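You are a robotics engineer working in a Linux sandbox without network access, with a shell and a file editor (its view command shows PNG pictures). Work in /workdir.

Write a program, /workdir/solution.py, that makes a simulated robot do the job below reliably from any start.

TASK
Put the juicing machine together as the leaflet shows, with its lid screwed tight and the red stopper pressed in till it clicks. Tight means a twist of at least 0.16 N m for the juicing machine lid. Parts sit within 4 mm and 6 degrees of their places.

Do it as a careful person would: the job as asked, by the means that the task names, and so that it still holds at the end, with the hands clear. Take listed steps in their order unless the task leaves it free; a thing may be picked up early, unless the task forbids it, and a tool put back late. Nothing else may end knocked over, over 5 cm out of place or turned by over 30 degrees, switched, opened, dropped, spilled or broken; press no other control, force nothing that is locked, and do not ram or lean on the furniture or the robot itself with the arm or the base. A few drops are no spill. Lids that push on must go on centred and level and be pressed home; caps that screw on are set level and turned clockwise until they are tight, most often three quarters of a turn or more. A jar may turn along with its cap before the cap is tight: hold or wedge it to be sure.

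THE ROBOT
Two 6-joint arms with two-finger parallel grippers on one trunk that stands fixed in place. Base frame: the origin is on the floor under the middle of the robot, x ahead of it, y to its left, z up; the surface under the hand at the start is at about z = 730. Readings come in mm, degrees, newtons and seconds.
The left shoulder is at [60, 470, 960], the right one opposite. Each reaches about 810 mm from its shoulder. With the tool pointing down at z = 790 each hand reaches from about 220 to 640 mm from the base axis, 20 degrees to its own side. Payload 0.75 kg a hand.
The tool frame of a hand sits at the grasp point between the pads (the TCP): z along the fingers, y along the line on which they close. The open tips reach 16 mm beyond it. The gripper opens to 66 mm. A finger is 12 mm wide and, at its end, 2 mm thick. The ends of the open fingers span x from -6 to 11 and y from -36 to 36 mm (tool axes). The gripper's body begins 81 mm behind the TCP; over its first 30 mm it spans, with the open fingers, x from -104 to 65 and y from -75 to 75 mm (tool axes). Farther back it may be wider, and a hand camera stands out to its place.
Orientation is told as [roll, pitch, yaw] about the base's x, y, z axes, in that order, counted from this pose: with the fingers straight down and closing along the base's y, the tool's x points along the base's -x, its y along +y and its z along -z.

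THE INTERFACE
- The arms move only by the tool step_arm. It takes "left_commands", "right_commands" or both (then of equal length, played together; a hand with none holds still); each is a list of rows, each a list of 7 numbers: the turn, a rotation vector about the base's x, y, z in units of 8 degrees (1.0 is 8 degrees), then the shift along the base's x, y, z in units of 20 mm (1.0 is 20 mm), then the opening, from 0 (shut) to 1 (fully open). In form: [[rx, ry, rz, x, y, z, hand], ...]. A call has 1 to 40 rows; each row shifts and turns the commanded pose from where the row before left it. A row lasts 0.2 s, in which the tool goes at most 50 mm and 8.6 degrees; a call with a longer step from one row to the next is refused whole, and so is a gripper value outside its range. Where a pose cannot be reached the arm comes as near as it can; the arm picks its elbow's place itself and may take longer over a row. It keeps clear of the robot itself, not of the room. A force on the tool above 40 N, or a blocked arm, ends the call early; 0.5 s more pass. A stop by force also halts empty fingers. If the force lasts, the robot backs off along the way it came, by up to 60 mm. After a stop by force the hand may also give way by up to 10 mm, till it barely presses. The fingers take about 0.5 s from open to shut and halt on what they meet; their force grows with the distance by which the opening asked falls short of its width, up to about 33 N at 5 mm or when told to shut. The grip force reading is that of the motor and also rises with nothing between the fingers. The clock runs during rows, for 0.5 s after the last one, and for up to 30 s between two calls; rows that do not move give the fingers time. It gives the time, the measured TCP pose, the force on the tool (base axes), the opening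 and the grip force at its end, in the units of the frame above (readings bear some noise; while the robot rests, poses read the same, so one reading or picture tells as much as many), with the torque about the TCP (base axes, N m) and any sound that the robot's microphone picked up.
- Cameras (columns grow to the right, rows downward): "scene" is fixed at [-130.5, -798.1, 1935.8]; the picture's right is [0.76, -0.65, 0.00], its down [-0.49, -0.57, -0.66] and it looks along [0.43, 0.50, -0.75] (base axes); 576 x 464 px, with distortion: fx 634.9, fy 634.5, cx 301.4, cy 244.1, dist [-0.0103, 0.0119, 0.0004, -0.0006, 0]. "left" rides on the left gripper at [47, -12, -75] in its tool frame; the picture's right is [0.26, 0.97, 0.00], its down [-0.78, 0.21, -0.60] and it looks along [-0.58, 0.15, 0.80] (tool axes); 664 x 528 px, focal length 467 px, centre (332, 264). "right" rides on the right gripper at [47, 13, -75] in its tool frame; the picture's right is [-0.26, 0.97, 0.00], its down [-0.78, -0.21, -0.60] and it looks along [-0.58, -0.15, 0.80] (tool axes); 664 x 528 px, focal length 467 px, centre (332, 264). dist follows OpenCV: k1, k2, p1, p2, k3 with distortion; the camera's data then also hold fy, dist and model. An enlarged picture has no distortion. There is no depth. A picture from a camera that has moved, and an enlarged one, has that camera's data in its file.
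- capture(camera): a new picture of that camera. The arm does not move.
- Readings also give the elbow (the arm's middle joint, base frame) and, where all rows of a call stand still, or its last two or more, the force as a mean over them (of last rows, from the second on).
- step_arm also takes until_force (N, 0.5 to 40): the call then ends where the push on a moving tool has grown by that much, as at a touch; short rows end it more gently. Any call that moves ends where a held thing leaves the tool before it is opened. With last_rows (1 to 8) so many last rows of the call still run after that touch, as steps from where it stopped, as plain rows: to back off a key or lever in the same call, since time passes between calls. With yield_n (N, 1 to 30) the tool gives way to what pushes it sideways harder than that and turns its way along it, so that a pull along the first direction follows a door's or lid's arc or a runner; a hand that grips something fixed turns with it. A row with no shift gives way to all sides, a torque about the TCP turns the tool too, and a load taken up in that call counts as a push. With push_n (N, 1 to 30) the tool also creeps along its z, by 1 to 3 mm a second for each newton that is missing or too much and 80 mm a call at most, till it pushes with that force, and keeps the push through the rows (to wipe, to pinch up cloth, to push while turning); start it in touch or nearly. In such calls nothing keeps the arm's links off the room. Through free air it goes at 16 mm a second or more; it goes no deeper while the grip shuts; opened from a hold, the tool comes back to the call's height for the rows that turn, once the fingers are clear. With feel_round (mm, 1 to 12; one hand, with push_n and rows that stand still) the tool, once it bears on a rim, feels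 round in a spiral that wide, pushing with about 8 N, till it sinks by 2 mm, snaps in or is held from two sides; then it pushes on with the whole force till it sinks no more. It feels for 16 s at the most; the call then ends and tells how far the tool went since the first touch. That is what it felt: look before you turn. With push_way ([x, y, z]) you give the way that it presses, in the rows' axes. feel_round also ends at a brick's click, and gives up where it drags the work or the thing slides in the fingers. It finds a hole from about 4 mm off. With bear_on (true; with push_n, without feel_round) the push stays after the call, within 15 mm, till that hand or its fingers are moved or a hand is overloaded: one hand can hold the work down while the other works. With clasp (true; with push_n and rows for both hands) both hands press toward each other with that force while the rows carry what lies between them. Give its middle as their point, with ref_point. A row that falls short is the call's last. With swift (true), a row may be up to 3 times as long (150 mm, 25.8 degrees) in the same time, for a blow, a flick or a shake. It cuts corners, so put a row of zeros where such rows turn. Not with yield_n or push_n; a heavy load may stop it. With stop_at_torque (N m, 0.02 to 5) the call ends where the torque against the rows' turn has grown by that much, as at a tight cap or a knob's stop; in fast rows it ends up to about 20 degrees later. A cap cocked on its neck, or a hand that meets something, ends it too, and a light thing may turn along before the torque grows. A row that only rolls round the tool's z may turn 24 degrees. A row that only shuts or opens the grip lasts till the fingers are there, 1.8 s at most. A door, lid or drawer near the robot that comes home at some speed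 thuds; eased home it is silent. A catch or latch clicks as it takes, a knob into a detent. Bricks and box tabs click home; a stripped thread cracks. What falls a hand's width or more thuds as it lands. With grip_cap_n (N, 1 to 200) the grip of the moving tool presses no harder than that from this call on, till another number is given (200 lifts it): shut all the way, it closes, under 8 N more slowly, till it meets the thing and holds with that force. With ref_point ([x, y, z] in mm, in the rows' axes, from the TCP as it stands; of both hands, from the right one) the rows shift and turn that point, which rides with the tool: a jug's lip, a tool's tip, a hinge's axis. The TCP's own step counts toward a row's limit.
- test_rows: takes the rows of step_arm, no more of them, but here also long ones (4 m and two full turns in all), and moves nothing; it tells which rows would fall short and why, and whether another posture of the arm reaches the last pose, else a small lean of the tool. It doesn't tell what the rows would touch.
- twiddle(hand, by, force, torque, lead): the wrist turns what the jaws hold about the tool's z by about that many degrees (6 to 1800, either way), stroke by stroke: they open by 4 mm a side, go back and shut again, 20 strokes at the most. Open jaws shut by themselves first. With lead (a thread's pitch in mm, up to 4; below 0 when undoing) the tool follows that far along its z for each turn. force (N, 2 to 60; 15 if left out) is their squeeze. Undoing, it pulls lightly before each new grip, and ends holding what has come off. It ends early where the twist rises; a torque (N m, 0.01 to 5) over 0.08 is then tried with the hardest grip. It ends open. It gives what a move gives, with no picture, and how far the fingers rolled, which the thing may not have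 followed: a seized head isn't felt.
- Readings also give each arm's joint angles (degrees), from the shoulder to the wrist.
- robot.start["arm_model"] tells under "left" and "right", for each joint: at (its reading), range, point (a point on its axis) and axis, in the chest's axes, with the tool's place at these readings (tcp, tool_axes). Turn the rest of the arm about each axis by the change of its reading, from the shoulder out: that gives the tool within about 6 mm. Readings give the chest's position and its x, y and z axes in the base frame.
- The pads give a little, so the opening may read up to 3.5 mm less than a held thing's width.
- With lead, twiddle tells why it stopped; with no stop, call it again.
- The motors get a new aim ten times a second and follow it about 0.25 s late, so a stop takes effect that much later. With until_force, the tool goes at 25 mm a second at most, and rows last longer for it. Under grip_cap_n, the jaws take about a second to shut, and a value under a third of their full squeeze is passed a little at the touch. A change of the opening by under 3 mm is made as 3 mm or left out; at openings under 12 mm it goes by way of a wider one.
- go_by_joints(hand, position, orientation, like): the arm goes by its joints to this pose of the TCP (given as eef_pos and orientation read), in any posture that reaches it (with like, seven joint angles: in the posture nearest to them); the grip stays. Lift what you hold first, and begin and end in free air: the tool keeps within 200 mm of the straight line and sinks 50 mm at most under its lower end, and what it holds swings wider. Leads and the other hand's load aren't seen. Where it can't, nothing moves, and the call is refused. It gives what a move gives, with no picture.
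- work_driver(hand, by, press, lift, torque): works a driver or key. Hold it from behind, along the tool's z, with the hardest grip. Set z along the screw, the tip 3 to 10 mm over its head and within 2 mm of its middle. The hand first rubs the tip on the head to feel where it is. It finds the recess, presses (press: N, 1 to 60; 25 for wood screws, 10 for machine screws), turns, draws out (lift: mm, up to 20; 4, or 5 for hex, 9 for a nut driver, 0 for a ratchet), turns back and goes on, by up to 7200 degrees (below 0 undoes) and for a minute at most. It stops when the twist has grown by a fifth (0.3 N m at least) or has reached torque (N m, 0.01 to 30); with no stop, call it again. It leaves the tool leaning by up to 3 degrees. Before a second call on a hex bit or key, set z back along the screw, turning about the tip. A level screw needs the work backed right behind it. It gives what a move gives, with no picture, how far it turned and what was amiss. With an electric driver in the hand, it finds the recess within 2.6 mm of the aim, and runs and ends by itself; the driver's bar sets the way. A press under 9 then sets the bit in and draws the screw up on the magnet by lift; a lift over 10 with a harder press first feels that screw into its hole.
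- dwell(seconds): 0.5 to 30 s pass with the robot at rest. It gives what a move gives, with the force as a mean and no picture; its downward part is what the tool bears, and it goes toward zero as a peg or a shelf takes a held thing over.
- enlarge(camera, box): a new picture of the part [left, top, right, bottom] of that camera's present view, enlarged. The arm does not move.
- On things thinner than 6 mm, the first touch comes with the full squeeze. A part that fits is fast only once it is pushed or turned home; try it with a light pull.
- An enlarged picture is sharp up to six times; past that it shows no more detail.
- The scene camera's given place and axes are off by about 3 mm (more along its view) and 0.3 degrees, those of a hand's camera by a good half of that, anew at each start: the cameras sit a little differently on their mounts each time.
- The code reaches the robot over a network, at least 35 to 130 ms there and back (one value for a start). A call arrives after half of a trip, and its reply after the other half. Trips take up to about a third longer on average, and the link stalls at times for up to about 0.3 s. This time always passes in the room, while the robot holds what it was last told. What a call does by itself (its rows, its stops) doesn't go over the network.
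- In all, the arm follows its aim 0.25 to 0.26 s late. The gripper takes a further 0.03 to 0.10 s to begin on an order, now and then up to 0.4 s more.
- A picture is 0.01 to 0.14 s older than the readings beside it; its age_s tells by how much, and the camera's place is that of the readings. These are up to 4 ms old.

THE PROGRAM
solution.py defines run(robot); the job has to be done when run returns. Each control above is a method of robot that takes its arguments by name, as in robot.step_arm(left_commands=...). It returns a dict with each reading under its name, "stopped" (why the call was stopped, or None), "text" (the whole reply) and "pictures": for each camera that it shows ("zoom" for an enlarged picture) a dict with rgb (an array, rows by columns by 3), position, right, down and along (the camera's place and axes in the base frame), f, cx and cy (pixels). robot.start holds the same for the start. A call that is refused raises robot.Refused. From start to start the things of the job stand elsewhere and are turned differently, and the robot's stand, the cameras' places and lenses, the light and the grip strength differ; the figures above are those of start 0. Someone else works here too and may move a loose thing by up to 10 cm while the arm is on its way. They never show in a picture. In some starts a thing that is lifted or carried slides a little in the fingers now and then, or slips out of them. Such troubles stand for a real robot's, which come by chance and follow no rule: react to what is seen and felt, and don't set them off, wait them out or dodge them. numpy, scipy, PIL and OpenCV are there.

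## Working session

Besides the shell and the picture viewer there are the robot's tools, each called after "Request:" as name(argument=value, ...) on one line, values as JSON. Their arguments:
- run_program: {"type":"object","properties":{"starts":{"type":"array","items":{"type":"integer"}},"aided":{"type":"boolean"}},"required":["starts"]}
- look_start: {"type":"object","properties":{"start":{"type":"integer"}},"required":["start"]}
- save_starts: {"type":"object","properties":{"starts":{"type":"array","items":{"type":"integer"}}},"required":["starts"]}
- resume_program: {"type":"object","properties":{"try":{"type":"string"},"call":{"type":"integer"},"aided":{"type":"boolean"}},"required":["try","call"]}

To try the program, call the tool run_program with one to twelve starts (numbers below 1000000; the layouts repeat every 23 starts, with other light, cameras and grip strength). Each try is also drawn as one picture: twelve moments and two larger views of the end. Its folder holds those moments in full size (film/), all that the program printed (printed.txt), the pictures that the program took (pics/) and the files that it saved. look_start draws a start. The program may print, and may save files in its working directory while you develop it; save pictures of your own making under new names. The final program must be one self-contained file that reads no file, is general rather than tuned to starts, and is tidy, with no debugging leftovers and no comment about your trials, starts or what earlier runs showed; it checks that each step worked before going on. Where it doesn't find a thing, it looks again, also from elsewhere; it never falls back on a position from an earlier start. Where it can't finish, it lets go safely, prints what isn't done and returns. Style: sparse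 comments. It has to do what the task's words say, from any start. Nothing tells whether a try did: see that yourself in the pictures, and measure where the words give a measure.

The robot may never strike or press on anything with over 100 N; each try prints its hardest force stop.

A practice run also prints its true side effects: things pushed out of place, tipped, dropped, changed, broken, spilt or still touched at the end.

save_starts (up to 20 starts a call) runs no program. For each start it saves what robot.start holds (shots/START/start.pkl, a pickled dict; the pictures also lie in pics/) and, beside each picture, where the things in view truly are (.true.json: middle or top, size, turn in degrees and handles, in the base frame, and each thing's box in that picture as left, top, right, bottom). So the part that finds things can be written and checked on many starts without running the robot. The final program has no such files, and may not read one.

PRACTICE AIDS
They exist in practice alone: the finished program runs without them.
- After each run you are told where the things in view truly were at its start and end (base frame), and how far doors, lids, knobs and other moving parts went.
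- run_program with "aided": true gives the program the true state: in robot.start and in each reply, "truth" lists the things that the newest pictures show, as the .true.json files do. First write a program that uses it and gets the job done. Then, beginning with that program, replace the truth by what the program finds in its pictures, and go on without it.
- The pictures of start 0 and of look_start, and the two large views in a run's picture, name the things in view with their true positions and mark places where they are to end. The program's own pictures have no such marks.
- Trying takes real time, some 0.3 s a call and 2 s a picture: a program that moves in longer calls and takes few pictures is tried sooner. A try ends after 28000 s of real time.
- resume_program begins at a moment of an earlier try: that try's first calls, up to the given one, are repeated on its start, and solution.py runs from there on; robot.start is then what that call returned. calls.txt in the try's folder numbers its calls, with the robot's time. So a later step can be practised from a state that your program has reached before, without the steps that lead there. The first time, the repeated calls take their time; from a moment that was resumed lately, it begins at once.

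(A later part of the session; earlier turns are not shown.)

```bash
cd /workdir/dev; cat p1_geometry.py p3_vision.py
```

```text
"""Assembles the juicing machine in the order of its leaflet.

Every part is a known shape whose edges are fitted to the pictures. One Kalman filter holds the
poses of all parts together with the errors of the two arms and of the cameras, so that each
picture, from whichever camera, tells where the hands and the parts really are.
Lengths are in mm; angles are in degrees, except in twists, which turn by radians.
"""
from itertools import product

import cv2
import numpy as np
from scipy.sparse.csgraph import dijkstra
from scipy.spatial import ConvexHull, cKDTree
from scipy.spatial.transform import Rotation

TABLE, TRAY = 730.0, 735.0
UP = np.array([0.0, 0.0, 1.0])
DOWN_POSE = np.diag([-1.0, 1.0, -1.0])
DEG = np.pi / 180


# ---------------------------------------------------------------- geometry

def turn(vector):
    return Rotation.from_rotvec(vector).as_matrix()


def about(axis, angle):
    i, j = {"x": (1, 2), "y": (2, 0), "z": (0, 1)}[axis]
    cos, sin = np.cos(np.multiply(angle, DEG)), np.sin(np.multiply(angle, DEG))
    axes = np.tile(np.eye(3), np.shape(angle) + (1, 1))
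    axes[..., i, i], axes[..., i, j], axes[..., j, i], axes[..., j, j] = cos, -sin, sin, cos
    return axes


def frame(point=(0, 0, 0), axes=np.eye(3)):
    pose = np.tile(np.eye(4), np.broadcast_shapes(np.shape(point)[:-1], np.shape(axes)[:-2]) + (1, 1))
    pose[..., :3, :3], pose[..., :3, 3] = axes, point
    return pose


def spun(angle):
    return frame(axes=about("z", angle))


def inverse(pose):
    return np.linalg.inv(pose)


def carry(pose, points):
    return np.asarray(points, float) @ pose[:3, :3].T + pose[:3, 3]


def twisted(pose, twist):
    """The pose shifted by twist[:3] and turned about its own origin by twist[3:]."""
    return frame(pose[:3, 3] + twist[:3], turn(twist[3:]) @ pose[:3, :3])


def twist_between(start, end):
    spin = Rotation.from_matrix(end[:3, :3] @ start[:3, :3].T).as_rotvec()
    return np.r_[end[:3, 3] - start[:3, 3], spin]


def shifted(pose, by):
    return frame(pose[..., :3, 3] + by, pose[..., :3, :3])


def norm(vector):
    return float(np.linalg.norm(vector))


def unit(vector):
    return np.asarray(vector, float) / max(norm(vector), 1e-9)


def bearing(vector):
    return float(np.arctan2(vector[1], vector[0]) / DEG)


def wrapped(angle):
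    return (angle + 180) % 360 - 180


def tilt_of(pose):
    return float(np.arccos(np.clip(pose[2, 2], -1, 1)) / DEG)


def polar(radius, angle, z=0.0):
    return np.array([radius * np.cos(angle * DEG), radius * np.sin(angle * DEG), z])


def lever(offset):
    """Carries a twist over to a point that lies at this offset from its centre."""
    x, y, z = offset
    matrix = np.eye(6)
    matrix[:3, 3:] = [[0, z, -y], [-z, 0, x], [y, -x, 0]]
    return matrix


def both(axes):
    return np.kron(np.eye(2), axes)


def spread(mm, degrees):
    return np.r_[np.ones(3) * mm, np.ones(3) * np.multiply(degrees, DEG)]


class Lathe:
    """A surface of revolution about an upright axis, given by its (radius, height) profile."""

    def __init__(self, profile, at=(0, 0), opaque=True):
        self.profile = np.array(profile, float)
        self.at = np.r_[at[:2], 0.0]
        self.opaque = opaque

    def hides(self, eye, rays, ends):
        eye = eye - self.at
        (r0, z0), (r1, z1) = self.profile[:-1].T, self.profile[1:].T
        z1 = np.where(abs(z1 - z0) < 0.02, z0 + 0.02, z1)
        slope = (r1 - r0) / (z1 - z0)
        start, rate = r0 + slope * (eye[2] - z0), slope * rays[:, 2:]
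        a = (rays[:, :2] ** 2).sum(1)[:, None] - rate ** 2
        b = (rays[:, :2] @ eye[:2])[:, None] - start * rate
        square = b * b - a * (eye[:2] @ eye[:2] - start ** 2)
        root, a = np.sqrt(np.maximum(square, 0)), np.where(abs(a) < 1e-9, 1e-9, a)
        hit = np.zeros(len(rays), bool)
        for t in ((-b - root) / a, (-b + root) / a):
            z = eye[2] + t * rays[:, 2:]
            hit |= ((square > 0) & (t > 0) & (t < ends[:, None]) & ((z - z0) * (z - z1) <= 0)).any(1)
        return hit

    def skin(self, step):
        points = []
        for start, end in zip(self.profile[:-1], self.profile[1:]):
            for radius, z in np.linspace(start, end, int(norm(end - start) / step) + 2):
                angle = np.linspace(0, 2 * np.pi, int(2 * np.pi * radius / step) + 1, endpoint=False)
                points.append(np.stack([radius * np.cos(angle), radius * np.sin(angle), z + 0 * angle], 1))
        return np.concatenate(points) + self.at

    def corners(self):
        return np.array([polar(r, a, z) + self.at for r, z in self.profile for a in range(0, 360, 30)])


class Hull:
    """A convex solid."""

    def __init__(self, points, margin=0.0):
        self.points = np.array(points, float)
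        self.planes = np.unique(ConvexHull(self.points).equations.round(5), axis=0)
        self.margin = margin
        self.opaque = True

    def hides(self, eye, rays, ends):
        height = self.planes[:, :3] @ eye + self.planes[:, 3] - self.margin
        rate = rays @ self.planes[:, :3].T
        t = -height / np.where(abs(rate) < 1e-9, 1e-9, rate)
        enter = np.where(rate <= -1e-9, t, -np.inf).max(1)
        leave = np.where(rate > -1e-9, t, np.inf).min(1)
        return (enter < np.minimum(leave, ends)) & (enter > 0)

    def skin(self, step):
        points = []
        for corners in self.points[ConvexHull(self.points).simplices]:
            n = int(np.linalg.norm(corners - np.roll(corners, 1, 0), axis=1).max() / step) + 1
            points.append(np.array([(i, j, n - i - j) for i in range(n + 1) for j in range(n + 1 - i)]) / n @ corners)
        return np.concatenate(points)

    def corners(self):
        return self.points


def box(xs, ys, zs, angle=0.0):
    return np.array([[x, y, z] for x in xs for y in ys for z in zs], float) @ about("z", angle).T


def box_edges(xs, ys, zs, angle=0.0):
    points = box(xs, ys, zs, angle)
    pairs = [(0, 4), (1, 5), (2, 6), (3, 7), (4, 5), (6, 7), (4, 6), (5, 7)]
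    return [points[list(pair)] for pair in pairs]


class Shape:
    """Solids, and the edges that show in pictures: rings, straight lines and outlines of cones.

    A ring is (radius, height[, x, y[, from angle, to angle]]), a cone (r0, z0, r1, z1[, x, y]).
    The contrast is below one for clear and glossy things, whose edges show only in part.
    """

    def __init__(self, solids, rings=(), cones=(), lines=(), contrast=1.0):
        self.solids, self.contrast = solids, contrast
        self.rings = [tuple(ring) + (0, 0, 0, 360)[len(ring) - 2:] for ring in rings]
        self.cones = [tuple(cone) + (0, 0)[len(cone) - 4:] for cone in cones]
        self.lines = [np.array(line[i:i + 2], float) for line in lines for i in range(len(line) - 1)]
        self.corners = np.concatenate([solid.corners() for solid in solids])
        self.middle = (self.corners.min(0) + self.corners.max(0)) / 2
        self.size = np.linalg.norm(self.corners - self.middle, axis=1).max()
        self.height = self.corners[:, 2].max()
        self.radius = np.hypot(*self.corners[:, :2].T).max()
        self.skins = {}

    def edges(self, eye, step):
        """Points about one step apart on all edges seen from the eye, with tangents and edge numbers."""
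        pieces = []
        for radius, z, x, y, first, last in self.rings:
            count = max(int((last - first) * DEG * radius / step), int((last - first) / 24), 2)
            angle = (first + (np.arange(count) + 0.5) / count * (last - first)) * DEG
            cos, sin = np.cos(angle), np.sin(angle)
            pieces.append((np.stack([x + radius * cos, y + radius * sin, z + 0 * cos], 1),
                           np.stack([-sin, cos, 0 * cos], 1)))
        lines = list(self.lines)
        for r0, z0, r1, z1, x, y in self.cones:
            away = eye[:2] - (x, y)
            ratio = (r0 + (r1 - r0) / (z1 - z0) * (eye[2] - z0)) / max(norm(away), 1e-6)
            for side in (-1, 1):
                angle = bearing(away) + side * np.arccos(np.clip(ratio, -1, 1)) / DEG
                ends = np.array([polar(r0, angle, z0), polar(r1, angle, z1)]) + (x, y, 0)
                lines.append(ends if abs(ratio) < 0.97 else ends[[0, 0]])
        for start, end in lines:
            count = int(norm(end - start) / step)
            along = (np.arange(count)[:, None] + 0.5) / max(count, 1)
            pieces.append((start + along * (end - start), np.tile(unit(end - start), (count, 1))))
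        numbers = np.concatenate([np.full(len(piece[0]), i) for i, piece in enumerate(pieces)])
        return np.concatenate([p[0] for p in pieces]), np.concatenate([p[1] for p in pieces]), numbers

    def hides(self, pose, eye, points, slack=2.5):
        """Which of the points this shape hides from the eye."""
        back = inverse(pose)
        eye = carry(back, eye)
        rays = carry(back, points) - eye
        length = np.linalg.norm(rays, axis=1)
        along = np.clip(rays @ (self.middle - eye) / length ** 2, 0, 1)
        near = np.linalg.norm(eye + along[:, None] * rays - self.middle, axis=1) < self.size + 5
        hidden = np.zeros(len(points), bool)
        if near.any():
            for solid in self.solids:
                if solid.opaque:
                    hidden[near] |= solid.hides(eye, rays[near], 1 - slack / length[near])
        return hidden

    def skin(self, step):
        """Points about one step apart all over the surface."""
        if step not in self.skins:
            points = np.concatenate([solid.skin(step) for solid in self.solids])
            self.skins[step] = points[np.unique(np.round(points / (0.8 * step)), axis=0, return_index=True)[1]]
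        return self.skins[step]
# ---------------------------------------------------------------- pictures

class Picture:
    """A picture with its edge maps. Its pose has x to the right, y down and z along the view."""
    BINS = 8

    def __init__(self, data):
        self.f, self.centre = float(data["f"]), np.array([data["cx"], data["cy"]]) - 0.5
        axes = np.stack([data["right"], data["down"], data["along"]], 1)
        self.pose = frame(data["position"], Rotation.from_matrix(axes).as_matrix())
        self.rgb = np.ascontiguousarray(data["rgb"][..., :3])
        if data.get("dist") is not None:
            lens = np.array([[self.f, 0, self.centre[0]], [0, data.get("fy", self.f), self.centre[1]], [0, 0, 1]])
            plain = np.array([[self.f, 0, self.centre[0]], [0, self.f, self.centre[1]], [0, 0, 1]])
            self.rgb = cv2.undistort(self.rgb, lens, np.array(data["dist"], float), None, plain)
        self.size = np.array(self.rgb.shape[1::-1])
        level = cv2.GaussianBlur(np.log(self.rgb.astype(np.float32) + 25), (0, 0), 1.0)
        gx, gy = (cv2.Sobel(level, -1, i, 1 - i, scale=1 / 8) for i in (1, 0))
        self.tensor = np.dstack([(gx * gx).sum(2), (gx * gy).sum(2), (gy * gy).sum(2)])
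        self.grain = max(float(np.sqrt(np.median(self.tensor[..., 0] + self.tensor[..., 2]))), 0.004)
        self.ridges, self.maps = None, {}

    def project(self, pose, points):
        local = (points - pose[:3, 3]) @ pose[:3, :3]
        depth = np.maximum(local[..., 2], 1e-3)
        return self.centre + self.f * local[..., :2] / depth[..., None], local[..., 2]

    def rays(self, pose, pixels):
        flat = (np.asarray(pixels, float) - self.centre) / self.f
        return np.concatenate([flat, np.ones(flat.shape[:-1] + (1,))], -1) @ pose[:3, :3].T

    def inside(self, pixels, border=4):
        return ((pixels > border) & (pixels < self.size - 1 - border)).all(-1)

    def quality(self, strength):
        over = np.maximum(strength - 1.2 * self.grain, 0)
        return over / (over + 2.0 * self.grain)

    def crossings(self, pixels, normals, reach):
        """Offsets and qualities of the edges that cross each normal."""
        offsets = np.arange(-reach - 1, reach + 1.1, 1.0)
        along = normals[:, ::-1] * (1, -1)
        tensor = 0
        for slide in (-1.5, 0, 1.5):
            at = ((pixels + slide * along)[:, None] + offsets[:, None] * normals[:, None]).astype(np.float32)
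            tensor = tensor + cv2.remap(self.tensor, at[..., 0], at[..., 1], cv2.INTER_LINEAR) / 3
        nx, ny = normals[:, :1], normals[:, 1:]
        across = tensor[..., 0] * nx * nx + 2 * tensor[..., 1] * nx * ny + tensor[..., 2] * ny * ny
        strength = np.sqrt(np.maximum(across - 4 * (tensor[..., 0] + tensor[..., 2] - across), 0))
        before, here, after = strength[:, :-2], strength[:, 1:-1], strength[:, 2:]
        peak = (here >= before) & (here > after)
        fine = (after - before) / np.maximum(4 * here - 2 * before - 2 * after, 1e-9)
        quality = self.quality(here) * peak
        best = np.argsort(-quality, axis=1)[:, :4]
        return np.take_along_axis(offsets[1:-1] + fine * peak, best, 1), np.take_along_axis(quality, best, 1)

    def edge_map(self, blur):
        """For each direction, how near each pixel is to an edge; texture counts for little."""
        if self.ridges is None:
            xx, xy, yy = np.moveaxis(self.tensor, 2, 0)
            angle = 0.5 * np.arctan2(2 * xy, xx - yy)
            strength = np.sqrt(np.hypot(xx - yy, 2 * xy))
            rows, columns = np.indices(strength.shape, np.float32)
            dx, dy = np.cos(angle), np.sin(angle)
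            thin = np.ones(strength.shape, bool)
            for way in (-1, 1):
                thin &= strength >= cv2.remap(strength, columns + way * dx, rows + way * dy, cv2.INTER_LINEAR)
            weight, place = self.quality(strength) * thin, angle / np.pi * self.BINS
            half = self.BINS / 2
            self.ridges = [np.uint8(255 * weight * np.clip(1.6 - abs((place - k + half) % self.BINS - half) * 1.2, 0, 1))
                           for k in range(self.BINS)]
        if blur not in self.maps:
            maps = np.array([cv2.GaussianBlur(np.float32(ridge), (0, 0), blur) for ridge in self.ridges])
            maps = np.minimum(maps * np.float32(blur * 2.5 / 255), 1)
            maps -= maps.mean(0)
            maps[:, [0, -1]] = maps[:, :, [0, -1]] = 0
            self.maps[blur] = np.int8(np.round(127 * maps))
        return self.maps[blur]

    def match(self, pixels, normals, blur):
        """Edge evidence at the pixels (any leading axes) for edges with these normals."""
        maps = self.edge_map(blur)
        bins = np.round(np.arctan2(normals[..., 1], normals[..., 0]) / np.pi * self.BINS).astype(np.int32) % self.BINS
        x = np.clip(pixels[..., 0] + 0.5, 0, self.size[0] - 1).astype(np.int32)
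        y = np.clip(pixels[..., 1] + 0.5, 0, self.size[1] - 1).astype(np.int32)
        return maps.ravel()[(bins * self.size[1] + y) * self.size[0] + x] / np.float32(127)


class Edges:
    """The visible edge points of some bodies in one picture, and how they move with each body."""

    def __init__(self, picture, eye, bodies, screens, spacing=5.0, border=4):
        rows = []
        for owner, (shape, pose) in enumerate(bodies):
            middle = carry(pose, shape.middle)
            away = norm(middle - eye[:3, 3])
            pixel, depth = picture.project(eye, middle)
            if away > 2 * shape.size and (depth < 0 or not picture.inside(pixel, -2 * picture.f * shape.size / depth)):
                continue
            step = max(spacing * max(away, 100) / picture.f, 0.8)
            points, tangents, numbers = shape.edges(carry(inverse(pose), eye[:3, 3]), step)
            rows.append(np.c_[carry(pose, points), tangents @ pose[:3, :3].T, np.full(len(points), owner), numbers,
                              np.full(len(points), step), np.tile(pose[:3, 3], (len(points), 1))])
        rows = np.concatenate(rows) if rows else np.zeros((0, 12))
        pixels, depth = picture.project(eye, rows[:, :3])
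        rows = rows[(depth > 30) & picture.inside(pixels, border)]
        for shape, pose in screens:
            if len(rows):
                rows = rows[~shape.hides(pose, eye[:3, 3], rows[:, :3])]
        self.points, self.owner, self.number = rows[:, :3], rows[:, 6].astype(int), rows[:, 7].astype(int)
        self.pixels, self.depth = picture.project(eye, self.points)
        flat = (self.pixels - picture.centre) / picture.f
        slope = (eye[:3, :2].T - flat[:, :, None] * eye[:3, 2]) * (picture.f / self.depth)[:, None, None]
        tangents = np.einsum("nij,nj->ni", slope, rows[:, 3:6])
        length = np.linalg.norm(tangents, axis=1) + 1e-9
        self.normals = tangents[:, ::-1] * (1, -1) / length[:, None]
        self.scale = picture.f / self.depth
        self.length = rows[:, 8] * length / self.scale
        self.by_body = np.concatenate([slope, np.cross((self.points - rows[:, 9:])[:, None], slope)], 2)
        self.by_eye = -np.concatenate([slope, np.cross((self.points - eye[:3, 3])[:, None], slope)], 2)


def search(picture, edges, motion, rng, keep=6):
    """Likely values of unit-normal unknowns that shift the edge points by motion (points, 2, unknowns)."""
    chosen = rng.permutation(len(motion))[:450]
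    pixels, normals = edges.pixels[chosen].astype(np.float32), edges.normals[chosen]
    flat = motion[chosen].reshape(2 * len(chosen), -1)
    _, sizes, ways = np.linalg.svd(flat / np.sqrt(len(chosen)), full_matrices=False)
    ways, sizes = ways[sizes > 0.25], sizes[sizes > 0.25]
    if not len(sizes) or sizes[0] < 1.2:
        return [np.zeros(motion.shape[2])]
    shift = (flat @ ways.T).T.astype(np.float32)
    count = 4000 if sizes[0] > 12 else 700
    tries = rng.normal(size=(count, len(sizes))) * np.where(sizes > 0.2 * sizes[0], 1.2, 0.5)
    tries[0] = 0
    for blur in [6, 6, 3, 3, 1.5, 1.5, 1.5][0 if sizes[0] > 12 else 2 if sizes[0] > 4 else 4:]:
        at = pixels + (tries.astype(np.float32) @ shift).reshape(len(tries), -1, 2)
        score = picture.match(at, normals, blur).mean(1) - 0.002 * (tries ** 2).sum(1)
        best = []
        for i in np.argsort(-score)[:300]:
            if all(norm((tries[i] - other) * sizes) > 1.5 * blur for other in best):
                best.append(tries[i])
                if len(best) == 12:
                    break
        best = np.array(best)
        parents = best[(len(best) * rng.random(600) ** 2).astype(int)]
        tries = np.r_[best, parents + rng.normal(size=parents.shape) * np.minimum(0.45 * blur / sizes, 0.5)]
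    return [np.zeros(motion.shape[2])] + list(best[:keep] @ ways)


def settle(picture, edges, motion, start, prior, widths=(2.0, 1.4, 1.0, 0.8), reach=6):
    """Fits the edge points to the picture's edges, from this start, against a unit-normal prior at `prior`.

    Returns the unknowns, their information matrix, each point's support and the fit's merit.
    """
    rate = np.einsum("ni,nik->nk", edges.normals, motion)
    offsets, quality = picture.crossings(edges.pixels + motion @ start, edges.normals, reach)
    offsets = offsets + (rate @ start)[:, None]
    # The points of an edge share the model's error, so a whole edge counts as a few readings at most.
    edge = edges.owner * 100 + edges.number
    stretch = np.maximum(np.bincount(edge, edges.length)[edge] / 3, 15)
    noise = (0.3 ** 2 + (0.3 * edges.scale) ** 2) * np.maximum(stretch / np.maximum(edges.length, 0.05), 1)
    values = start
    for width in np.repeat(widths, 2):
        width = np.hypot(width, 0.22 * edges.scale)[:, None]
        weights = quality * np.exp(-0.5 * ((offsets - (rate @ values)[:, None]) / width) ** 2)
        share = weights / (weights.sum(1, keepdims=True) + 0.2)
        information = np.eye(len(start)) + rate.T @ (rate * (share.sum(1) / noise)[:, None])
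        values = np.linalg.solve(information, prior + rate.T @ ((share * offsets).sum(1) / noise))
    support = weights.max(1)
    merit = (support * np.minimum(edges.length * edges.scale, 8)).sum() / 12 - 0.5 * norm(values - prior) ** 2
    return values, information, support, merit
```

```bash
cd /workdir/dev; cat harness.py sol_full.py e2.py build.py dryall.sh S.sh V.py; cat /tmp/h1.py
```

```text
"""dev only: wraps the robot, logs calls, truth and pictures"""
import sys; sys.path.insert(0,'/workdir/dev')
import devlib,traceback,json
from devlib import *
class Spy:
    def __init__(s,robot):
        s.robot=robot; s.start=robot.start; s.Refused=robot.Refused; s.calls=[]; s.truth={}; s.t=0; s.take(robot.start); s.last={}; s.n0=0
    def take(s,r):
        s.fresh={NAMES[t['name']]:t for t in r.get('truth',[]) if t['name'] in NAMES}; s.truth.update(s.fresh); s.t=r.get('time',s.t)
    def __getattr__(s,k):
        def f(**a):
            r=getattr(s.robot,k)(**a); s.take(r)
            if 'left_eef_pos' in r: s.last={q:v for q,v in r.items() if q not in('pictures','truth')}
            s.calls.append((k,a,{q:v for q,v in r.items() if q not in('pictures','truth','arm_model')}))
            s.pics=r.get('pictures')
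            extra=[l for l in r['text'].split('\n') if not l.startswith(('left_','right_','left joints','right joints','chest','time','stops so far','stopped in'))] if k not in('capture','enlarge') else []
            if r.get('stopped') or extra: P('   !!',k,r.get('stopped'),extra)
            return r
        return f
LOG=None; SPY=None
def P(*a): print('%4.0f #%d'%(SPY.t,SPY.n0+len(SPY.calls)),*a,file=LOG,flush=True)
def wrap(cls,name,before=None,after=None):
    if not hasattr(cls,name): return
    f=getattr(cls,name)
    def g(s,*a,**k):
        if before: before(s,*a,**k)
        r=f(s,*a,**k)
        if after: after(s,r,*a,**k)
        return r
    setattr(cls,name,g)
def true_off(n):
    T=SPY.truth
    if n not in T or 'base' not in T: return ''
    t=T[n]; B=true_pose(T['base']); c=carry(inverse(B),t['centre'])
    return 'true%s in base %s z %s tilt %s yaw %.0f'%('' if n in SPY.fresh else '(old)',c[:2].round(1),np.array(t['foot_top_z'])-730,t['tilt'],wrapped(t['yaw']-T['base']['yaw']))
def instrument():
    def look_after(w,found,name,*a,**k):
        P('    look',name,' '.join('%s%s%.0f'%(b.name[:5].replace(' ',''),'?' if b.vague else ':',100*v) for b,v in found.items()) or 'NONE')
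        if SAVE:
            pic=w.picture; e,_=w.edges(pic,w.known()); cv2.imwrite('o%04d.jpg'%(SPY.n0+len(SPY.calls)),draw(pic,e) if len(e.points) else pic.rgb[...,::-1])
    wrap(World,'look',after=look_after)
    def reach_after(m,r,arm,pose,within=1,point=None,*a,**k):
        t=twist_between(arm.pose,pose); P('   reach',arm.name,t[:3].round(1),(t[3:]/DEG).round(1))
    wrap(Mover,'reach',after=reach_after)
    def nudge_after(m,r,arm,pose,point,*a,**k):
        if k.get('touching'): t=twist_between(arm.pose,pose); P('   nudge',arm.name,'z %.1f'%(arm.place[2]-730),t[:3].round(1),(t[3:]/DEG).round(1),arm.force)
    wrap(Mover,'nudge',after=nudge_after)
    wrap(Mover,'jaws',after=lambda m,r,arm,gap,**k:P('   jaws',gap,'->',arm.gap,r[arm.name+'_grasp_force']))
    def exam_after(e,r,body,*a,**k):
        j=JOB; p=inverse(j.base.pose)@body.pose; arm=body.parent if isinstance(body.parent,Arm) else None
        s='%.2f in base %s'%(r,carry(p,body.shape.middle)[:2].round(1))+' z %.1f'%p[2,3]
        if body.name in j.seats and j.seats[body.name].offset(body)[0]<60: s+=' off %.1f z %.1f tilt %.1f'%j.seats[body.name].offset(body)
        P('  held' if arm else '  free',body.name,s,*(('F',arm.force) if arm else ()),'|',true_off(body.name))
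    wrap(Eyes,'examine',after=exam_after)
    def refind_after(e,r,body,view): P('  refind',body.name,r,body.place.round(1),'tilt %.0f'%tilt_of(body.pose),'| true',SPY.truth.get(body.name,{}).get('centre'),SPY.truth.get(body.name,{}).get('tilt'))
    wrap(Eyes,'refind',after=refind_after)
    wrap(Hands,'choose',after=lambda j,r,arm,body,*a,**k:P(' choose',body.name,'cost %.1f'%r[2],'z at pick',(body.pose@r[0])[:3,2],*(('put',r[1][:3,2],r[1][:3,3].round()) if r[1] is not None else ())))
    def strain_after(m,r,arm,pose,force,*a,**k):
        if force[2]<0: P('   strain',force[2],'z %.1f'%(arm.place[2]-730),twist_between(arm.pose,pose)[:2].round(1),arm.force)
    wrap(Mover,'strain',after=strain_after)
    wrap(Mover,'roll',after=lambda m,r,arm,*a,**k:P('   roll',a,'j6 %.0f'%arm.joints(arm.read)[5],'z %.1f'%(arm.place[2]-730),r[arm.name+'_ft_torque'][2],arm.force))
    if 0: wrap(Job,'best_pull',after=lambda j,r,*a:P('  pull',r[0].round(),'%.1f'%r[1],'base',j.base.place.round(1),'%.1f'%bearing(j.base.pose[:,0]),'true',true_pose(SPY.truth['base'])[:2,3].round() if 'base' in SPY.truth else '',SPY.truth.get('base',{}).get('yaw',-90)+90,[a.force for a in j.arms.values()]))
    for cls,ns in ((Job,('pull_base','make_room','move','install','dropped','locate','stand_back','review')),(Eyes,('survey','inspect','watch','scan')),(Hands,('approach','pick','lower','release','press','screw','set_aside'))):
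        for n in ns: wrap(cls,n,before=lambda j,*a,n=n,**k:P(('' if n in('survey','pull_base','install') else ' ')+n.upper(),*[getattr(x,'name',x) for x in a if isinstance(x,(str,Body,Arm,Exception))]))
    def inst_after(j,r,body):
        T(body.name); checkpoint(j,body.name)
    wrap(Job,'install',after=inst_after); wrap(Job,'pull_base',after=lambda j,r,*a:checkpoint(j,'pull'))
    def say(*a):
        e=sys.exc_info()[1]; tb=traceback.extract_tb(e.__traceback__) if e else []
        P('SAY',*a,' < '.join('%s:%d'%(t.name,t.lineno) for t in tb[::-1] if 'harness' not in t.filename))
    devlib.print=say
def full(robot,resume=None):
    job=begin(robot,resume)
    def go():
        if resume is not None: job.eyes.survey=lambda:None
        try: job.assemble()
        except Failure as e: P('EXC gave up',e,job.todo); print('gave up',job.todo); job.withdraw()
    guarded(go,job)
def checkpoint(job,tag):
    w=job.world; keep=w.robot,job.mover.robot,w.lenses,getattr(w,'picture',None); w.robot=job.mover.robot=w.picture=None
    pickle.dump((SPY.n0+len(SPY.calls),job),open('ck_%s.pkl'%tag,'wb')); w.robot,job.mover.robot,w.lenses,w.picture=keep
    P('CHECKPOINT',tag)
SAVE=True
def begin(robot,resume=None):
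    global LOG,SPY,JOB
    LOG=open('log.txt','w'); SPY=Spy(robot); instrument()
    if 'pictures' in robot.start and robot.start['time']==0: JOB=Job(SPY); return JOB
    SPY.n0,old=pickle.load(open(resume,'rb')); JOB=rebuild(old,SPY)
    return JOB
def rebuild(old,robot):
    w=old.world; w.robot=robot
    for n,b in w.things.items(): b.shape=SHAPES['tray' if 'tray' in n else n]
    keep=devlib.World; devlib.World=lambda r:w
    job=Job(robot); devlib.World=keep
    if not hasattr(w,'seen'):
        w.seen=set()
        for a in w.arms.values(): a.sag=SAG
        for b in w.things.values(): b.fallen=False
    for k in ('todo','owner'):
        if hasattr(old,k): setattr(job,k,getattr(old,k))
    return job
def finish():
    pickle.dump(SPY.calls,open('calls.pkl','wb')); import resource; P('cpu %.0f mem %d'%(time.process_time(),resource.getrusage(0).ru_maxrss/1000))
def T(*names): P('  TRUTH',*['%s: %s;'%(n,true_off(n)) for n in names])
def guarded(f,job=None):
    try: f()
    except Exception as e:
        tb=traceback.extract_tb(e.__traceback__); P('EXC',type(e).__name__,e,' < '.join('%s:%d'%(t.name,t.lineno) for t in tb[::-1] if 'harness' not in t.filename)); print(type(e).__name__,e)
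    if job: checkpoint(job,'end')
    finish()
import sys; sys.path.insert(0,'/workdir/dev')
from harness import *
def run(robot):
    full(robot)
"""practice only: lets parts fall on the way, then sets them right again"""
import sys; sys.path.insert(0,'/workdir/dev')
from harness import *
import harness
def run(robot):
    job=begin(robot); harness.SAVE=True
    def go():
        job.eyes.survey(); w=job.world; h=job.hands; m=job.mover
        rng=np.random.default_rng(int(robot.start['left_eef_pos'][0]*10))
        target=frame((372,40,TABLE))
        for name in ('cup','beaker','sieve','cage','strainer','seal','stopper','auger','lid','hopper','pusher','bowl'):
            b=w.things[name]; arm=job.owner[name]
            def drop():
                job.eyes.inspect(arm,b); hold,_,c=h.choose(arm,b)
                if not np.isfinite(c): raise Failure('no hold')
                h.pick(arm,b,hold)
                way=unit((target[:3,3]-b.place)*(1,1,0))*rng.uniform(20,70)+UP*rng.uniform(30,80)
                n=int(norm(way)/22)+1
                rows=[[0,0,0,*(way/n/20).tolist(),0.0] for _ in range(n)]+[[0,0,0,*(way/n/20).tolist(),GRIPS[name].gap/66]]*2
                if arm.slack(shifted(arm.pose,way*(n+2)/n))<2: rows=[[0,0,0,0,0,r[5]*.6,r[6]] for r in rows]
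                m.play(arm,rows); arm.opening=GRIPS[name].gap/66; arm.lag=arm.lag*0
                P('DROP',name,'from %.0f'%(b.place[2]-TRAY),b.place.round()); job.dropped(arm); checkpoint(job,'drop_'+name)
            def right():
                job.eyes.inspect(arm,b); P('RESULT',name,'found',b.middle.round(),'tilt %.0f'%tilt_of(b.pose),'dir %.0f'%bearing(b.pose[:3,2]),harness.SPY.truth[name]['centre'],harness.SPY.truth[name]['tilt'])
                if name!='stopper' and tilt_of(b.pose)>15: job.move(b,arm); raise Failure('moved; look again')
            try:
                job.persist(drop); devlib.ATTEMPTS=3; job.persist(right)
            except Failure as e: P('RESULT',name,'FAIL',harness.SPY.truth[name]['centre'],harness.SPY.truth[name]['tilt'])
    guarded(go,job)
import glob
parts=[open(f).read().strip('\n') for f in sorted(glob.glob('/workdir/dev/p[0-9]_*.py'))]
open('/workdir/solution.py','w').write('\n\n\n'.join(parts)+'\n')
#!/bin/bash
cd /workdir; export OMP_NUM_THREADS=1 OPENBLAS_NUM_THREADS=1
echo ${@:-$(seq 0 22)} | tr ' ' '\n' | xargs -P2 -I{} sh -c 'python3 dev/dry.py {} 2>&1 | tail -3' | cut -c1-300 | sort -n
#!/bin/bash
# S.sh run : steps' times and setbacks for each start
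for d in /workdir/runs/$1_start*; do echo "== $(basename $d) $(tail -1 $d/log.txt | cut -d' ' -f3-)"

grep -E "SAY|EXC|!!" $d/log.txt | grep -v -E "heard: snap|torque grew|SAY.*arm was stopped" | sed 's/  */ /g;s/setback: //;s/; the commanded.*//;s/ < persist.*//;s/step_arm //' | cut -c1-${3:-150} | head -${2:-4}; done
"""V.py runs... : verdict from the logs of aided runs"""
import sys,glob,re
Z=dict(cup=11,beaker=11,sieve=80,bowl=140,seal=140,cage=145,strainer=145,auger=160,lid=214,hopper=279,pusher=247,stopper=152)
for run in sys.argv[1:]:
  for d in sorted(glob.glob('/workdir/runs/%s_start*'%run)):
    t=open(d+'/log.txt').read(); bad=[]
    for n,z in Z.items():
        m=re.findall(r'TRUTH %s: true(\S*) in base \[(.*?)\] z \[ *(\S+) .*?tilt (\d+)'%n,t)
        if not m: bad.append(n+'?'); continue
        old,xy,zz,tilt=m[-1]
        if abs(float(zz)-z)>1.1 or int(tilt)>2 or old: bad.append('%s%s z%s t%s'%(n,old,zz,tilt))
    tz=[float(x) for x in re.findall(r'roll \(2, 1.*?z \S+ (\S+) ',t)]
    F=max([float(x) for x in re.findall(r'strain .* (\S+?) *\]\n',t)] or [0])
    print(d.split('/')[-1],'snap' if 'heard: snap' in t else 'NO SNAP','torque',tz[-1:],'maxF',F,bad or 'ok')
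import sys; sys.path.insert(0,'/workdir/dev')
from harness import *
import harness
for run,name,mid,tilt,d in (('047_start3','pusher',(434,114,762),93,-50),('047_start8','pusher',(222,65,757),83,-102),('047_start8','seal',(415,-195,750),92,65),('047_start10','seal',(368,-193,750),92,-167),('047_start10','seal',(420,-330,754),92,0)):
    n0,old=pickle.load(open('/workdir/runs/%s/ck_drop_%s.pkl'%(run,name),'rb')); job=rebuild(old,None); b=job.things[name]
    b.local=frame(mid,about('z',d)@about('y',tilt))@frame(-b.shape.middle)
    for arm in job.arms.values():
        for up in (1,0):
            seat=Seat(None,frame(job.hands.free_spot(arm,b))) if up else None
            t=time.time(); hold,_,c=job.hands.choose(arm,b,seat)
            r=''
            if np.isfinite(c):
                keep=b.local; arm.load=b; b.parent=arm; b.local=inverse(hold)
                try: p=job.hands.landing(arm,job.hands.free_spot(arm,b)); r='land tilt %.0f dir %.0f'%(tilt_of(p),bearing(p[:3,2]))
                except Failure as e: r=e
                b.parent=arm.load=None; b.local=keep
                print(run,name,arm.name,'upright' if up else 'any','cost %.1f'%c,'slant %.0f'%(180-tilt_of(hold)),(b.pose@hold)[:3,2],r,'%.1fs'%(time.time()-t))
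    print('--')
```

```bash
cd /workdir; python3 dev/build.py; python3 -c "import ast;ast.parse(open('solution.py').read())"; cat dev/dry.py | head -80; time bash dev/dryall.sh
```

```text
"""kinematic dry run with true poses: python3 dev/dry.py starts..."""
import sys; sys.path.insert(0,'/workdir/dev')
import devlib,json,traceback
from devlib import *
VERB='-v' in sys.argv
class Fake:
    class Refused(Exception): pass
    def __init__(s,start):
        s.start=start; s.pose={h:read_pose(start,h) for h in('left','right')}; s.gap={'left':66,'right':66}; s.t=0; s.free=False; s.width=0; s.turned=0; s.read=dict(s.pose)
    def step_arm(s,**k):
        h='left' if 'left_commands' in k else 'right'; rows=np.array(k[h+'_commands']); r={'stopped':None,'text':''}
        assert len(rows)<=40
        for row in rows:
            if norm(row[3:6])*20>50 or norm(row[:3])*8>8.6: raise s.Refused('long row %s'%row)
            s.pose[h]=twisted(s.pose[h],np.r_[row[3:6]*20,row[:3]*8*DEG])
            arm=JOB.arms[h]; q=arm.joints(s.pose[h]); band=np.array([0.1,0.3+0.001*norm(arm.chain(q)[4][:2,3]-arm.shoulder[:2]),0.25,0.18,0.2,0.1])*(not s.free)
            s.read[h]=arm.chain(np.clip(arm.joints(s.read[h]),q-band,q+band))[5]
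        s.t+=0.2*len(rows)+.6; s.gap[h]=max(rows[-1,6]*66,s.width if rows[-1,6]==0 else 0)
        for a in s.pose:
            r[a+'_eef_pos']=s.read[a][:3,3]; r[a+'_orientation']=Rotation.from_matrix(s.read[a][:3,:3]@DOWN_POSE).as_euler('xyz',degrees=True)
            r[a+'_finger_gap']=s.gap[a]; r[a+'_force']=[0,0,0]; r[a+'_ft_torque']=[0,0,0]
        return r
def truth(n):
    T={}
    for f in glob.glob('/workdir/shots/%d/pics/*.true.json'%n):
        d=json.load(open(f))
        for t in (d['things'] if isinstance(d,dict) else d):
            if t['name'] in NAMES: T[NAMES[t['name']]]=t
    return T
import devlib
World.look=lambda w,name,*a:(w.seen.update(w.known()),[setattr(b,'vague',False) for b in w.known()],{b:1.0 for b in w.known()})[2]
World.clicked=lambda w:JOB.todo[0]=='stopper'
def survey(e):
    w=e.world
    for arm in w.arms.values(): e.mover.travel(arm, viewpoint(arm, np.array([520, 0, 745]), -45 * arm.side, 42, 520))
    for n,b in w.things.items():
        k={'left tray':'trayL','right tray':'trayR'}.get(n,n)
        if k not in T: OUT.append('no '+n) if 'tray' not in n else 0; p=frame((500,330*(1 if k in('trayL',)+SIDES['left'] else -1)+(0 if 'tray' in n else 300),TABLE))
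        else: p=true_pose(T[k])
        if n=='stopper' and k in T: p=frame(p[:3,3],about('z',T[k]['yaw']+180))@resting(b)
        b.local=p
    for arm in w.arms.values():
        for x, y, heading, dip in ((520, 230, -45, 65), (520, 330, 0, 72), (300, 300, -25, 82)):
            e.mover.travel(arm, viewpoint(arm, np.array([x, y * arm.side, 745]), heading * arm.side, dip, 410))
Eyes.survey=survey
Eyes.inspect=lambda e,arm,body:e.view(arm,carry(body.pose,body.shape.middle),max(body.shape.size,50),(62,50,74),body)
_st=Mover.strain
def strain(m,arm,pose,force,rows=4):
    R.free=True; r=_st(m,arm,pose if force[2]>=0 else arm.pose,np.zeros(3),rows); R.free=False; return r
Mover.strain=strain
_pick=Hands.pick
def pick(h,arm,body,hold): R.width=GRIPS[body.name].width; _pick(h,arm,body,hold)
Hands.pick=pick
def sink(h,arm,seat,planned,floor,aside=0,swivel=0): h.mover.straight(arm,h.goal(arm,seat,planned,max(floor,0))); return planned
Hands.sink=sink
def locate(j,body,drop):
    j.world.put(body,shifted(j.seats[body.name].pose,-UP*5*(body.name=='lid' and R.turned>0)),np.zeros(6),j.base)
Job.locate=locate
_roll=Mover.roll
def roll(m,arm,step,count,*a,**k):
    if a: count=max(min(count,int((270-R.turned)/step)),1); R.turned+=step*count
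    r=_roll(m,arm,step,count,*a,**k)
    if R.turned>=265 and a: r['stopped']='torque'; r[arm.name+'_ft_torque']=[0,0,1]
    return r
Mover.roll=roll
_ch=Hands.choose
def choose(h,arm,body,seat=None):
    r=_ch(h,arm,body,seat)
    if (r[2]>16 and seat) or VERB: OUT.append('%s %s%s %.0f'%(arm.name[0],body.name,'' if seat else '(aside)',r[2])+(' @%d,%d'%tuple(body.place[:2]) if r[2]>16 else ''))
    return r
Hands.choose=choose
_mv=Job.move
_pb=Job.pull_base
def pull_base(j,arm):
    p=j.base.place.copy(); _ap=j.hands.approach
    def ap(arm,body,hold,*a): OUT.append('pull %s a%.0f s%.0f dir %.0f'%(arm.name[0],bearing(hold[:3,3]),tilt_of(hold@frame(axes=DOWN_POSE)),bearing(j.best_pull(arm)[0]))); _ap(arm,body,hold,*a)
    j.hands.approach=ap; _pb(j,arm); del j.hands.approach
Job.pull_base=pull_base
def move(j,body,arm,*a): p=body.place; _mv(j,body,arm,*a); OUT.append('move %s %d,%d>%d,%d'%(body.name,*p[:2],*body.place[:2]))
Job.move=move
0 base [521.  -1.] t 67 cpu 4 move seal 484,-332>285,0; [cup: setback: no way to set the seal down @set_aside<move<move]; [cup: setback: no way to set the seal down @set_aside<recover<attempt]; FAILED
1 base [373.  43.] t 621 cpu 25 move seal 267,-129>285,0; move seal 285,0>300,345; pull l a175 s35 dir -177
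2 base [365.  30.] t 634 cpu 26 move seal 297,-203>285,0; move seal 285,0>405,270; pull l a-172 s15 dir -168
3 base [373. -44.] t 570 cpu 20 pull r a-176 s25 dir 177; r seal 17 @252,-454
4 base [375. -45.] t 592 cpu 19 move seal 260,-98>300,-345; pull r a-163 s45 dir -150
5 base [374.  44.] t 650 cpu 17 move seal 544,-287>285,0; move seal 285,0>285,345; pull l a178 s15 dir -177
6 base [371. -45.] t 576 cpu 19 pull r a172 s15 dir 174; r seal 18 @228,-327
7 base [375.  39.] t 597 cpu 17 move seal 448,-180>285,0; move seal 285,0>285,345; pull l a178 s15 dir 180
8 base [372. -44.] t 550 cpu 17 pull r a-178 s15 dir 177
9 base [497. -38.] t 64 cpu 2 move seal 271,-305>270,0; [cup: setback: no way to set the seal down @set_aside<move<move]; [cup: setback: no way to set the seal down @set_aside<recover<attempt]; FAILED
10 base [370. -44.] t 563 cpu 18 pull r a-178 s15 dir 180
11 base [369.  34.] t 611 cpu 18 move seal 420,-155>285,0; move seal 285,0>405,300; pull l a176 s25 dir 180
12 base [374.  39.] t 603 cpu 17 move seal 271,-120>285,0; move seal 285,0>285,345; pull l a176 s25 dir -177
13 base [373. -45.] t 564 cpu 18 pull r a-178 s15 dir 177
14 base [366. -29.] t 572 cpu 20 pull r a-165 s35 dir -171
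15 base [371. -43.] t 555 cpu 17 pull r a-176 s25 dir 180
16 base [535.  93.] t 76 cpu 2 move seal 324,-214>285,0; [cup: setback: no way to set the seal down @set_aside<move<move]; [cup: setback: no way to set the seal down @set_aside<recover<attempt]; FAILED
17 base [377. -46.] t 535 cpu 16 pull r a172 s15 dir 174
18 base [374. -28.] t 625 cpu 22 move seal 290,-153>315,-345; pull r a-173 s45 dir -153
19 base [371. -40.] t 562 cpu 16 pull r a-168 s15 dir -159
20 base [370. -44.] t 558 cpu 16 pull r a-168 s15 dir -162; r seal 16 @264,-459
21 base [366. -30.] t 606 cpu 19 move sieve 262,-196>255,-345; pull r a-166 s25 dir -168
22 base [366. -32.] t 547 cpu 18 pull r a-175 s35 dir 180
real	3m20.250s
user	6m25.576s
sys	0m5.831s
```

```bash
cd /workdir/dev; diff /tmp/dev_046/p7_job.py p7_job.py | head -300; sed -n 80,120p dry.py
```

```text
7c7
<     The spare slant only serves to set a fallen part right again.
---
>     The spare slants only serve to set a fallen part right again.
10c10
<     def __init__(self, radius, height, width, gap, slants=(0, 12, 24), lean=0.0, force=200, spare=55):
---
>     def __init__(self, radius, height, width, gap, slants=(0, 12, 24), lean=0.0, force=200, spare=(42, 55)):
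13c13
<         each = np.array(sorted({sign * slant for slant in (*slants, spare) for sign in (-1, 1)}) * 2)
---
>         each = np.array(sorted({sign * slant for slant in slants + spare for sign in (-1, 1)}) * 2)
17c17
<         self.cost = ((np.abs(each) - slants[0]) / 30) ** 2 + 30 * (np.abs(each) == spare)
---
>         self.cost = ((np.abs(each) - slants[0]) / 30) ** 2 + 30 * np.isin(np.abs(each), spare)
45,50c45,52
<          "seal": Grip(0, 16, 38, 52, (0, 8, 16, 26), force=4), "cage": Grip(55.4, 59, 5, 22),
<          "strainer": Grip(52.6, 67, 10.5, 27, lean=28), "auger": Grip(0, 68, 21.4, 40, (0, 12, 24, 36)),
<          "lid": Grip(0, 64, 54, 66, (0, 12, 24, 36)), "hopper": Grip(46, 35, 2.5, 20, (0, 12), lean=42),
<          "pusher": Grip(0, 74, 31, 50, (24, 36, 48, 60), spare=75),
<          "stopper": Grip(0, 24, 21.8, 42, (45, 60, 75, 90, 105, 120), spare=135)}
< PRESSES = {"seal": Grip(0, 24, 0, 28, (0, 4)), "stopper": Grip(0, 37, 0, 8, (0, 10, 20))}
---
>          "seal": Grip(0, 16, 38, 52, (0, 8, 16, 26), force=4, spare=(45, 60, 75, 90, 105, 120)),
>          "cage": Grip(55.4, 59, 5, 22), "strainer": Grip(52.6, 67, 10.5, 27, lean=28),
>          "auger": Grip(0, 68, 21.4, 40, (0, 12, 24, 36), spare=(50, 65, 80)),
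>          "lid": Grip(0, 64, 54, 66, (0, 12, 24, 36), spare=(50, 65, 80)),
>          "hopper": Grip(46, 35, 2.5, 20, (0, 12), lean=42),
>          "pusher": Grip(0, 74, 31, 50, (24, 36, 48, 60), spare=(75, 90)),
>          "stopper": Grip(0, 24, 21.8, 42, (45, 60, 75, 90, 105, 120), spare=(135,))}
> PRESSES = {"seal": Grip(0, 24, 0, 28, (0, 4), spare=()), "stopper": Grip(0, 37, 0, 8, (0, 10, 20), spare=(55,))}
151c153
<                 self.assume(self.things[name], self.seek(self.things[name], views, arm))
---
>                 self.seek(self.things[name], views, (30 * arm.side, 620 * arm.side))
162,163c164,165
<     def seek(self, body, views, arm):
<         return likeliest(self.world, body, views, (200, 730), sorted((30 * arm.side, 620 * arm.side)))
---
>     def seek(self, body, views, ys, tilt=None):
>         self.assume(body, likeliest(self.world, body, views, (200, 750), sorted(ys), tilt))
172,173c174,175
<     def trial(self, body, view, pose, askew):
<         """Fits the thing to the view from this pose. Returns the share of it found."""
---
>     def trial(self, body, views, pose, askew):
>         """Fits the thing to the views from this pose. Returns the share of it found in each."""
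177c179
<         return self.world.fit(view.picture, [body]).get(body, 0)
---
>         return [self.world.fit(view.picture, [body]).get(body, 0) for view in views]
179,180c181,182
<     def refind(self, body, view):
<         """Searches a fresh view round the place where a loose thing was. Returns whether it is found."""
---
>     def refind(self, body, views):
>         """Searches fresh views round the place where a loose thing was. Returns whether it is found."""
182,183c184,185
<         tilts = sorted(postures(body), key=lambda tilt: abs(tilt - tilt_of(before)))[:None if body.fallen else 1]
<         poses = [before] + [likeliest(self.world, body, [view], *bounds, tilt) for tilt in tilts]
---
>         tilts = postures(body) if body.fallen else [min(postures(body), key=lambda tilt: abs(tilt - tilt_of(before)))]
>         poses = [before] + [likeliest(self.world, body, views, *bounds, tilt) for tilt in tilts]
185,186c187,188
<             best = max(poses, key=lambda pose: self.trial(body, view, pose, askew))
<             if self.trial(body, view, best, askew) > FOUND:
---
>             best = max(poses, key=lambda pose: sum(self.trial(body, views, pose, askew)) - tilt_of(pose) / 900)
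>             if max(self.trial(body, views, best, askew)) > FOUND:
191a194,208
>     def spot(self, arm, body, size, dips):
>         """Looks for a loose thing from near by, and for neighbours that have shifted too. Returns whether it is found."""
>         world, body.vague = self.world, True
>         found = self.view(arm, body.middle, size, dips, body)
>         views = [View(world, world.picture, world.cameras[arm.name])]
>         if body.fallen:
>             views.append(View(world, world.shoot("scene", body.middle, 340), world.cameras["scene"]))
>         if not self.refind(body, views):
>             return False
>         for other, share in found.items():
>             if other.name in SEATS and other is not body and not other.parent and share < SEEN / 2 \
>                     and norm(other.place - body.place) < 160:
>                 self.refind(other, views)
>         return True
> 
193,206c210,223
<         """Finds a loose thing anew from near by, as it may have been moved; failing that, all over the table."""
<         world, size = self.world, np.clip(body.shape.size, 50, 100)
<         for width, dips in ((size, (62, 50, 74)), (110, (74, 62, 50)), (size, (50, 62, 74))):
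<             body.vague = True
<             found = self.view(arm, body.middle, width, dips, body)
<             view = View(world, world.picture, world.cameras[arm.name])
<             if self.refind(body, view):
<                 for other, share in found.items():
<                     if other.name in SEATS and other is not body and not other.parent and share < SEEN / 2 \
<                             and norm(other.place - body.place) < 160:
<                         self.refind(other, view)
<                 return
<             if width == 110 and body.name in SEATS:
<                 self.assume(body, self.seek(body, self.scan(arm), arm))
---
>         """Finds a loose thing anew, as it may have been moved or toppled; failing that, it is sought all over."""
>         size, before = np.clip(body.shape.size, 50, 100), body.pose
>         if self.spot(arm, body, size, (62, 50, 74)):
>             return
>         body.fallen = body.name in SEATS
>         if self.spot(arm, body, 110, (74, 62, 50)):
>             return
>         for seeker in (arm, self.world.other(arm)) if body.fallen else ():
>             views = self.scan(seeker)
>             for tilt in postures(body):
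>                 self.seek(body, views, (-60 * seeker.side, 680 * seeker.side), tilt)
>                 if self.spot(seeker, body, size, (50, 62, 74)):
>                     return
>         self.assume(body, before)
246c263,264
<             take[np.abs(poses[..., 2, 1]) > 0.1 + abs(grip.back[0])] = np.inf
---
>             askew = np.maximum(np.abs(poses[..., 2, 1]) - abs(grip.back[0]), 0)
>             take += np.where(askew < 0.55, (askew / 0.07) ** 2, np.inf)
284,285c302,303
<     def check_hold(self, arm, slip, arms):
<         """Finds out how the part now lies in the fingers."""
---
>     def find_load(self, arm, slip, arms):
>         """Finds out how the part now lies in the fingers. Returns whether it is there."""
289,290c307,312
<                 return
<         raise Failure(f"lost hold or sight of the {arm.load.name}")
---
>                 return True
>         return False
> 
>     def check_hold(self, arm, slip, arms):
>         if not self.find_load(arm, slip, arms):
>             raise Failure(f"lost hold or sight of the {arm.load.name}")
354c376
<         return seat.offset(arm.load)[0] < 4
---
>         return seat.offset(arm.load)[0] < 3
365,366c387,388
<     def free_spot(self, body, wanted):
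<         """A point on the table near the wanted one, away from everything."""
---
>     def free_spot(self, arm, body, wanted=None):
>         """A point on the table away from everything, near the wanted one or else handy for this arm."""
372c394
<         away = np.linalg.norm(spots[:, :2] - wanted, axis=1)
---
>         away = np.linalg.norm(spots[:, :2] - (wanted or (380, 340 * arm.side)), axis=1)
374a397,410
>     def landing(self, arm, spot):
>         """The pose in which to set the load down. One that cannot be stood up is laid with its top toward the arm."""
>         body, angles = arm.load, np.arange(-180, 180, 15)[:, None]
>         ways, space = frame(spot, about("z", bearing(arm.shoulder - spot) + angles)), Space(self.world, arm, [body])
>         for tilt in postures(body):
>             poses = ways @ resting(body, tilt) @ (TURNS if tilt else TURNS[:1])
>             tools = poses @ inverse(body.local)
>             cost = space.cost(tools, shifted(tools, UP * 30))
>             if tilt:
>                 cost += (angles / 30) ** 2 + (tools[..., 2, 1] / 0.1) ** 2
>             if np.isfinite(cost.min()):
>                 return poses.reshape(-1, 4, 4)[cost.argmin()]
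>         raise Failure(f"no way to set the {body.name} down")
> 
377,384c413,417
<         body, angles = arm.load, np.arange(-180, 180, 15)
<         spot = self.free_spot(body, wanted or (380, 340 * arm.side))
<         poses = frame(spot, about("z", bearing(arm.shoulder - spot) + angles)) @ resting(body)
<         tools = poses @ inverse(body.local)
<         cost = Space(self.world, arm, [body]).cost(tools, shifted(tools, UP * 30))
<         best = (cost + (angles / 30) ** 2 * (body.name == "stopper")).argmin()
<         self.mover.travel(arm, shifted(tools[best], UP * 30))
<         self.mover.reach(arm, shifted(tools[best], UP * 8), 2.0, speed=40)
---
>         body = arm.load
>         pose = self.landing(arm, self.free_spot(arm, body, wanted))
>         self.mover.travel(arm, shifted(pose @ inverse(body.local), UP * 30))
>         self.find_load(arm, 1.5, [arm])
>         self.mover.reach(arm, shifted(pose @ inverse(body.local), UP * 8), 2.0, speed=40)
386c419
<         self.eyes.assume(body, poses[best])
---
>         self.eyes.assume(body, pose)
528,531c561,572
<     def move(self, body, arm, wanted=None):
<         """Moves a loose part to a better place on the table."""
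<         hold, _, cost = self.hands.choose(arm, body)
<         if not np.isfinite(cost):
---
>     def move(self, body, first, wanted=None):
>         """Moves a loose part to a better place on the table, and stands it up if it has toppled.
> 
>         Where the first arm cannot take it, the part goes over to the other one.
>         """
>         toppled = body.lying and postures(body)[0] == 0
>         for arm, upright in product((first, self.world.other(first)), (True, False) if toppled else (False,)):
>             seat = Seat(None, frame(self.hands.free_spot(arm, body, wanted))) if upright else None
>             hold, _, cost = self.hands.choose(arm, body, seat)
>             if np.isfinite(cost):
>                 break
>         else:
532a574,575
>         if arm is not first:
>             self.owner[body.name] = arm
582c625
<         hands, seat, arm = self.hands, self.seats[body.name], self.owner[body.name]
---
>         hands, seat = self.hands, self.seats[body.name]
583a627
>             arm = self.owner[body.name]
Job.move=move
def say(*a):
    e=sys.exc_info()[1]; tb=traceback.extract_tb(e.__traceback__) if e else []
    m='[%s: %s @%s]'%(JOB.todo[0] if JOB.todo else '',' '.join(map(str,a)),'<'.join(t.name for t in tb[::-1][1:4]))
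    if m not in OUT: OUT.append(m)
devlib.print=say
devlib.ATTEMPTS=2
for n in [int(a) for a in sys.argv[1:] if a!='-v']:
    OUT=[]; T=truth(n); R=Fake(pickle.load(open('/workdir/shots/%d/start.pkl'%n,'rb'))); JOB=Job(R); t0=time.process_time()
    try: JOB.assemble()
    except Failure as e: OUT.append('FAILED')
    print(n,'base',JOB.base.place[:2].round(),'t %.0f cpu %.0f'%(R.t,time.process_time()-t0),'; '.join(OUT),flush=True)
```

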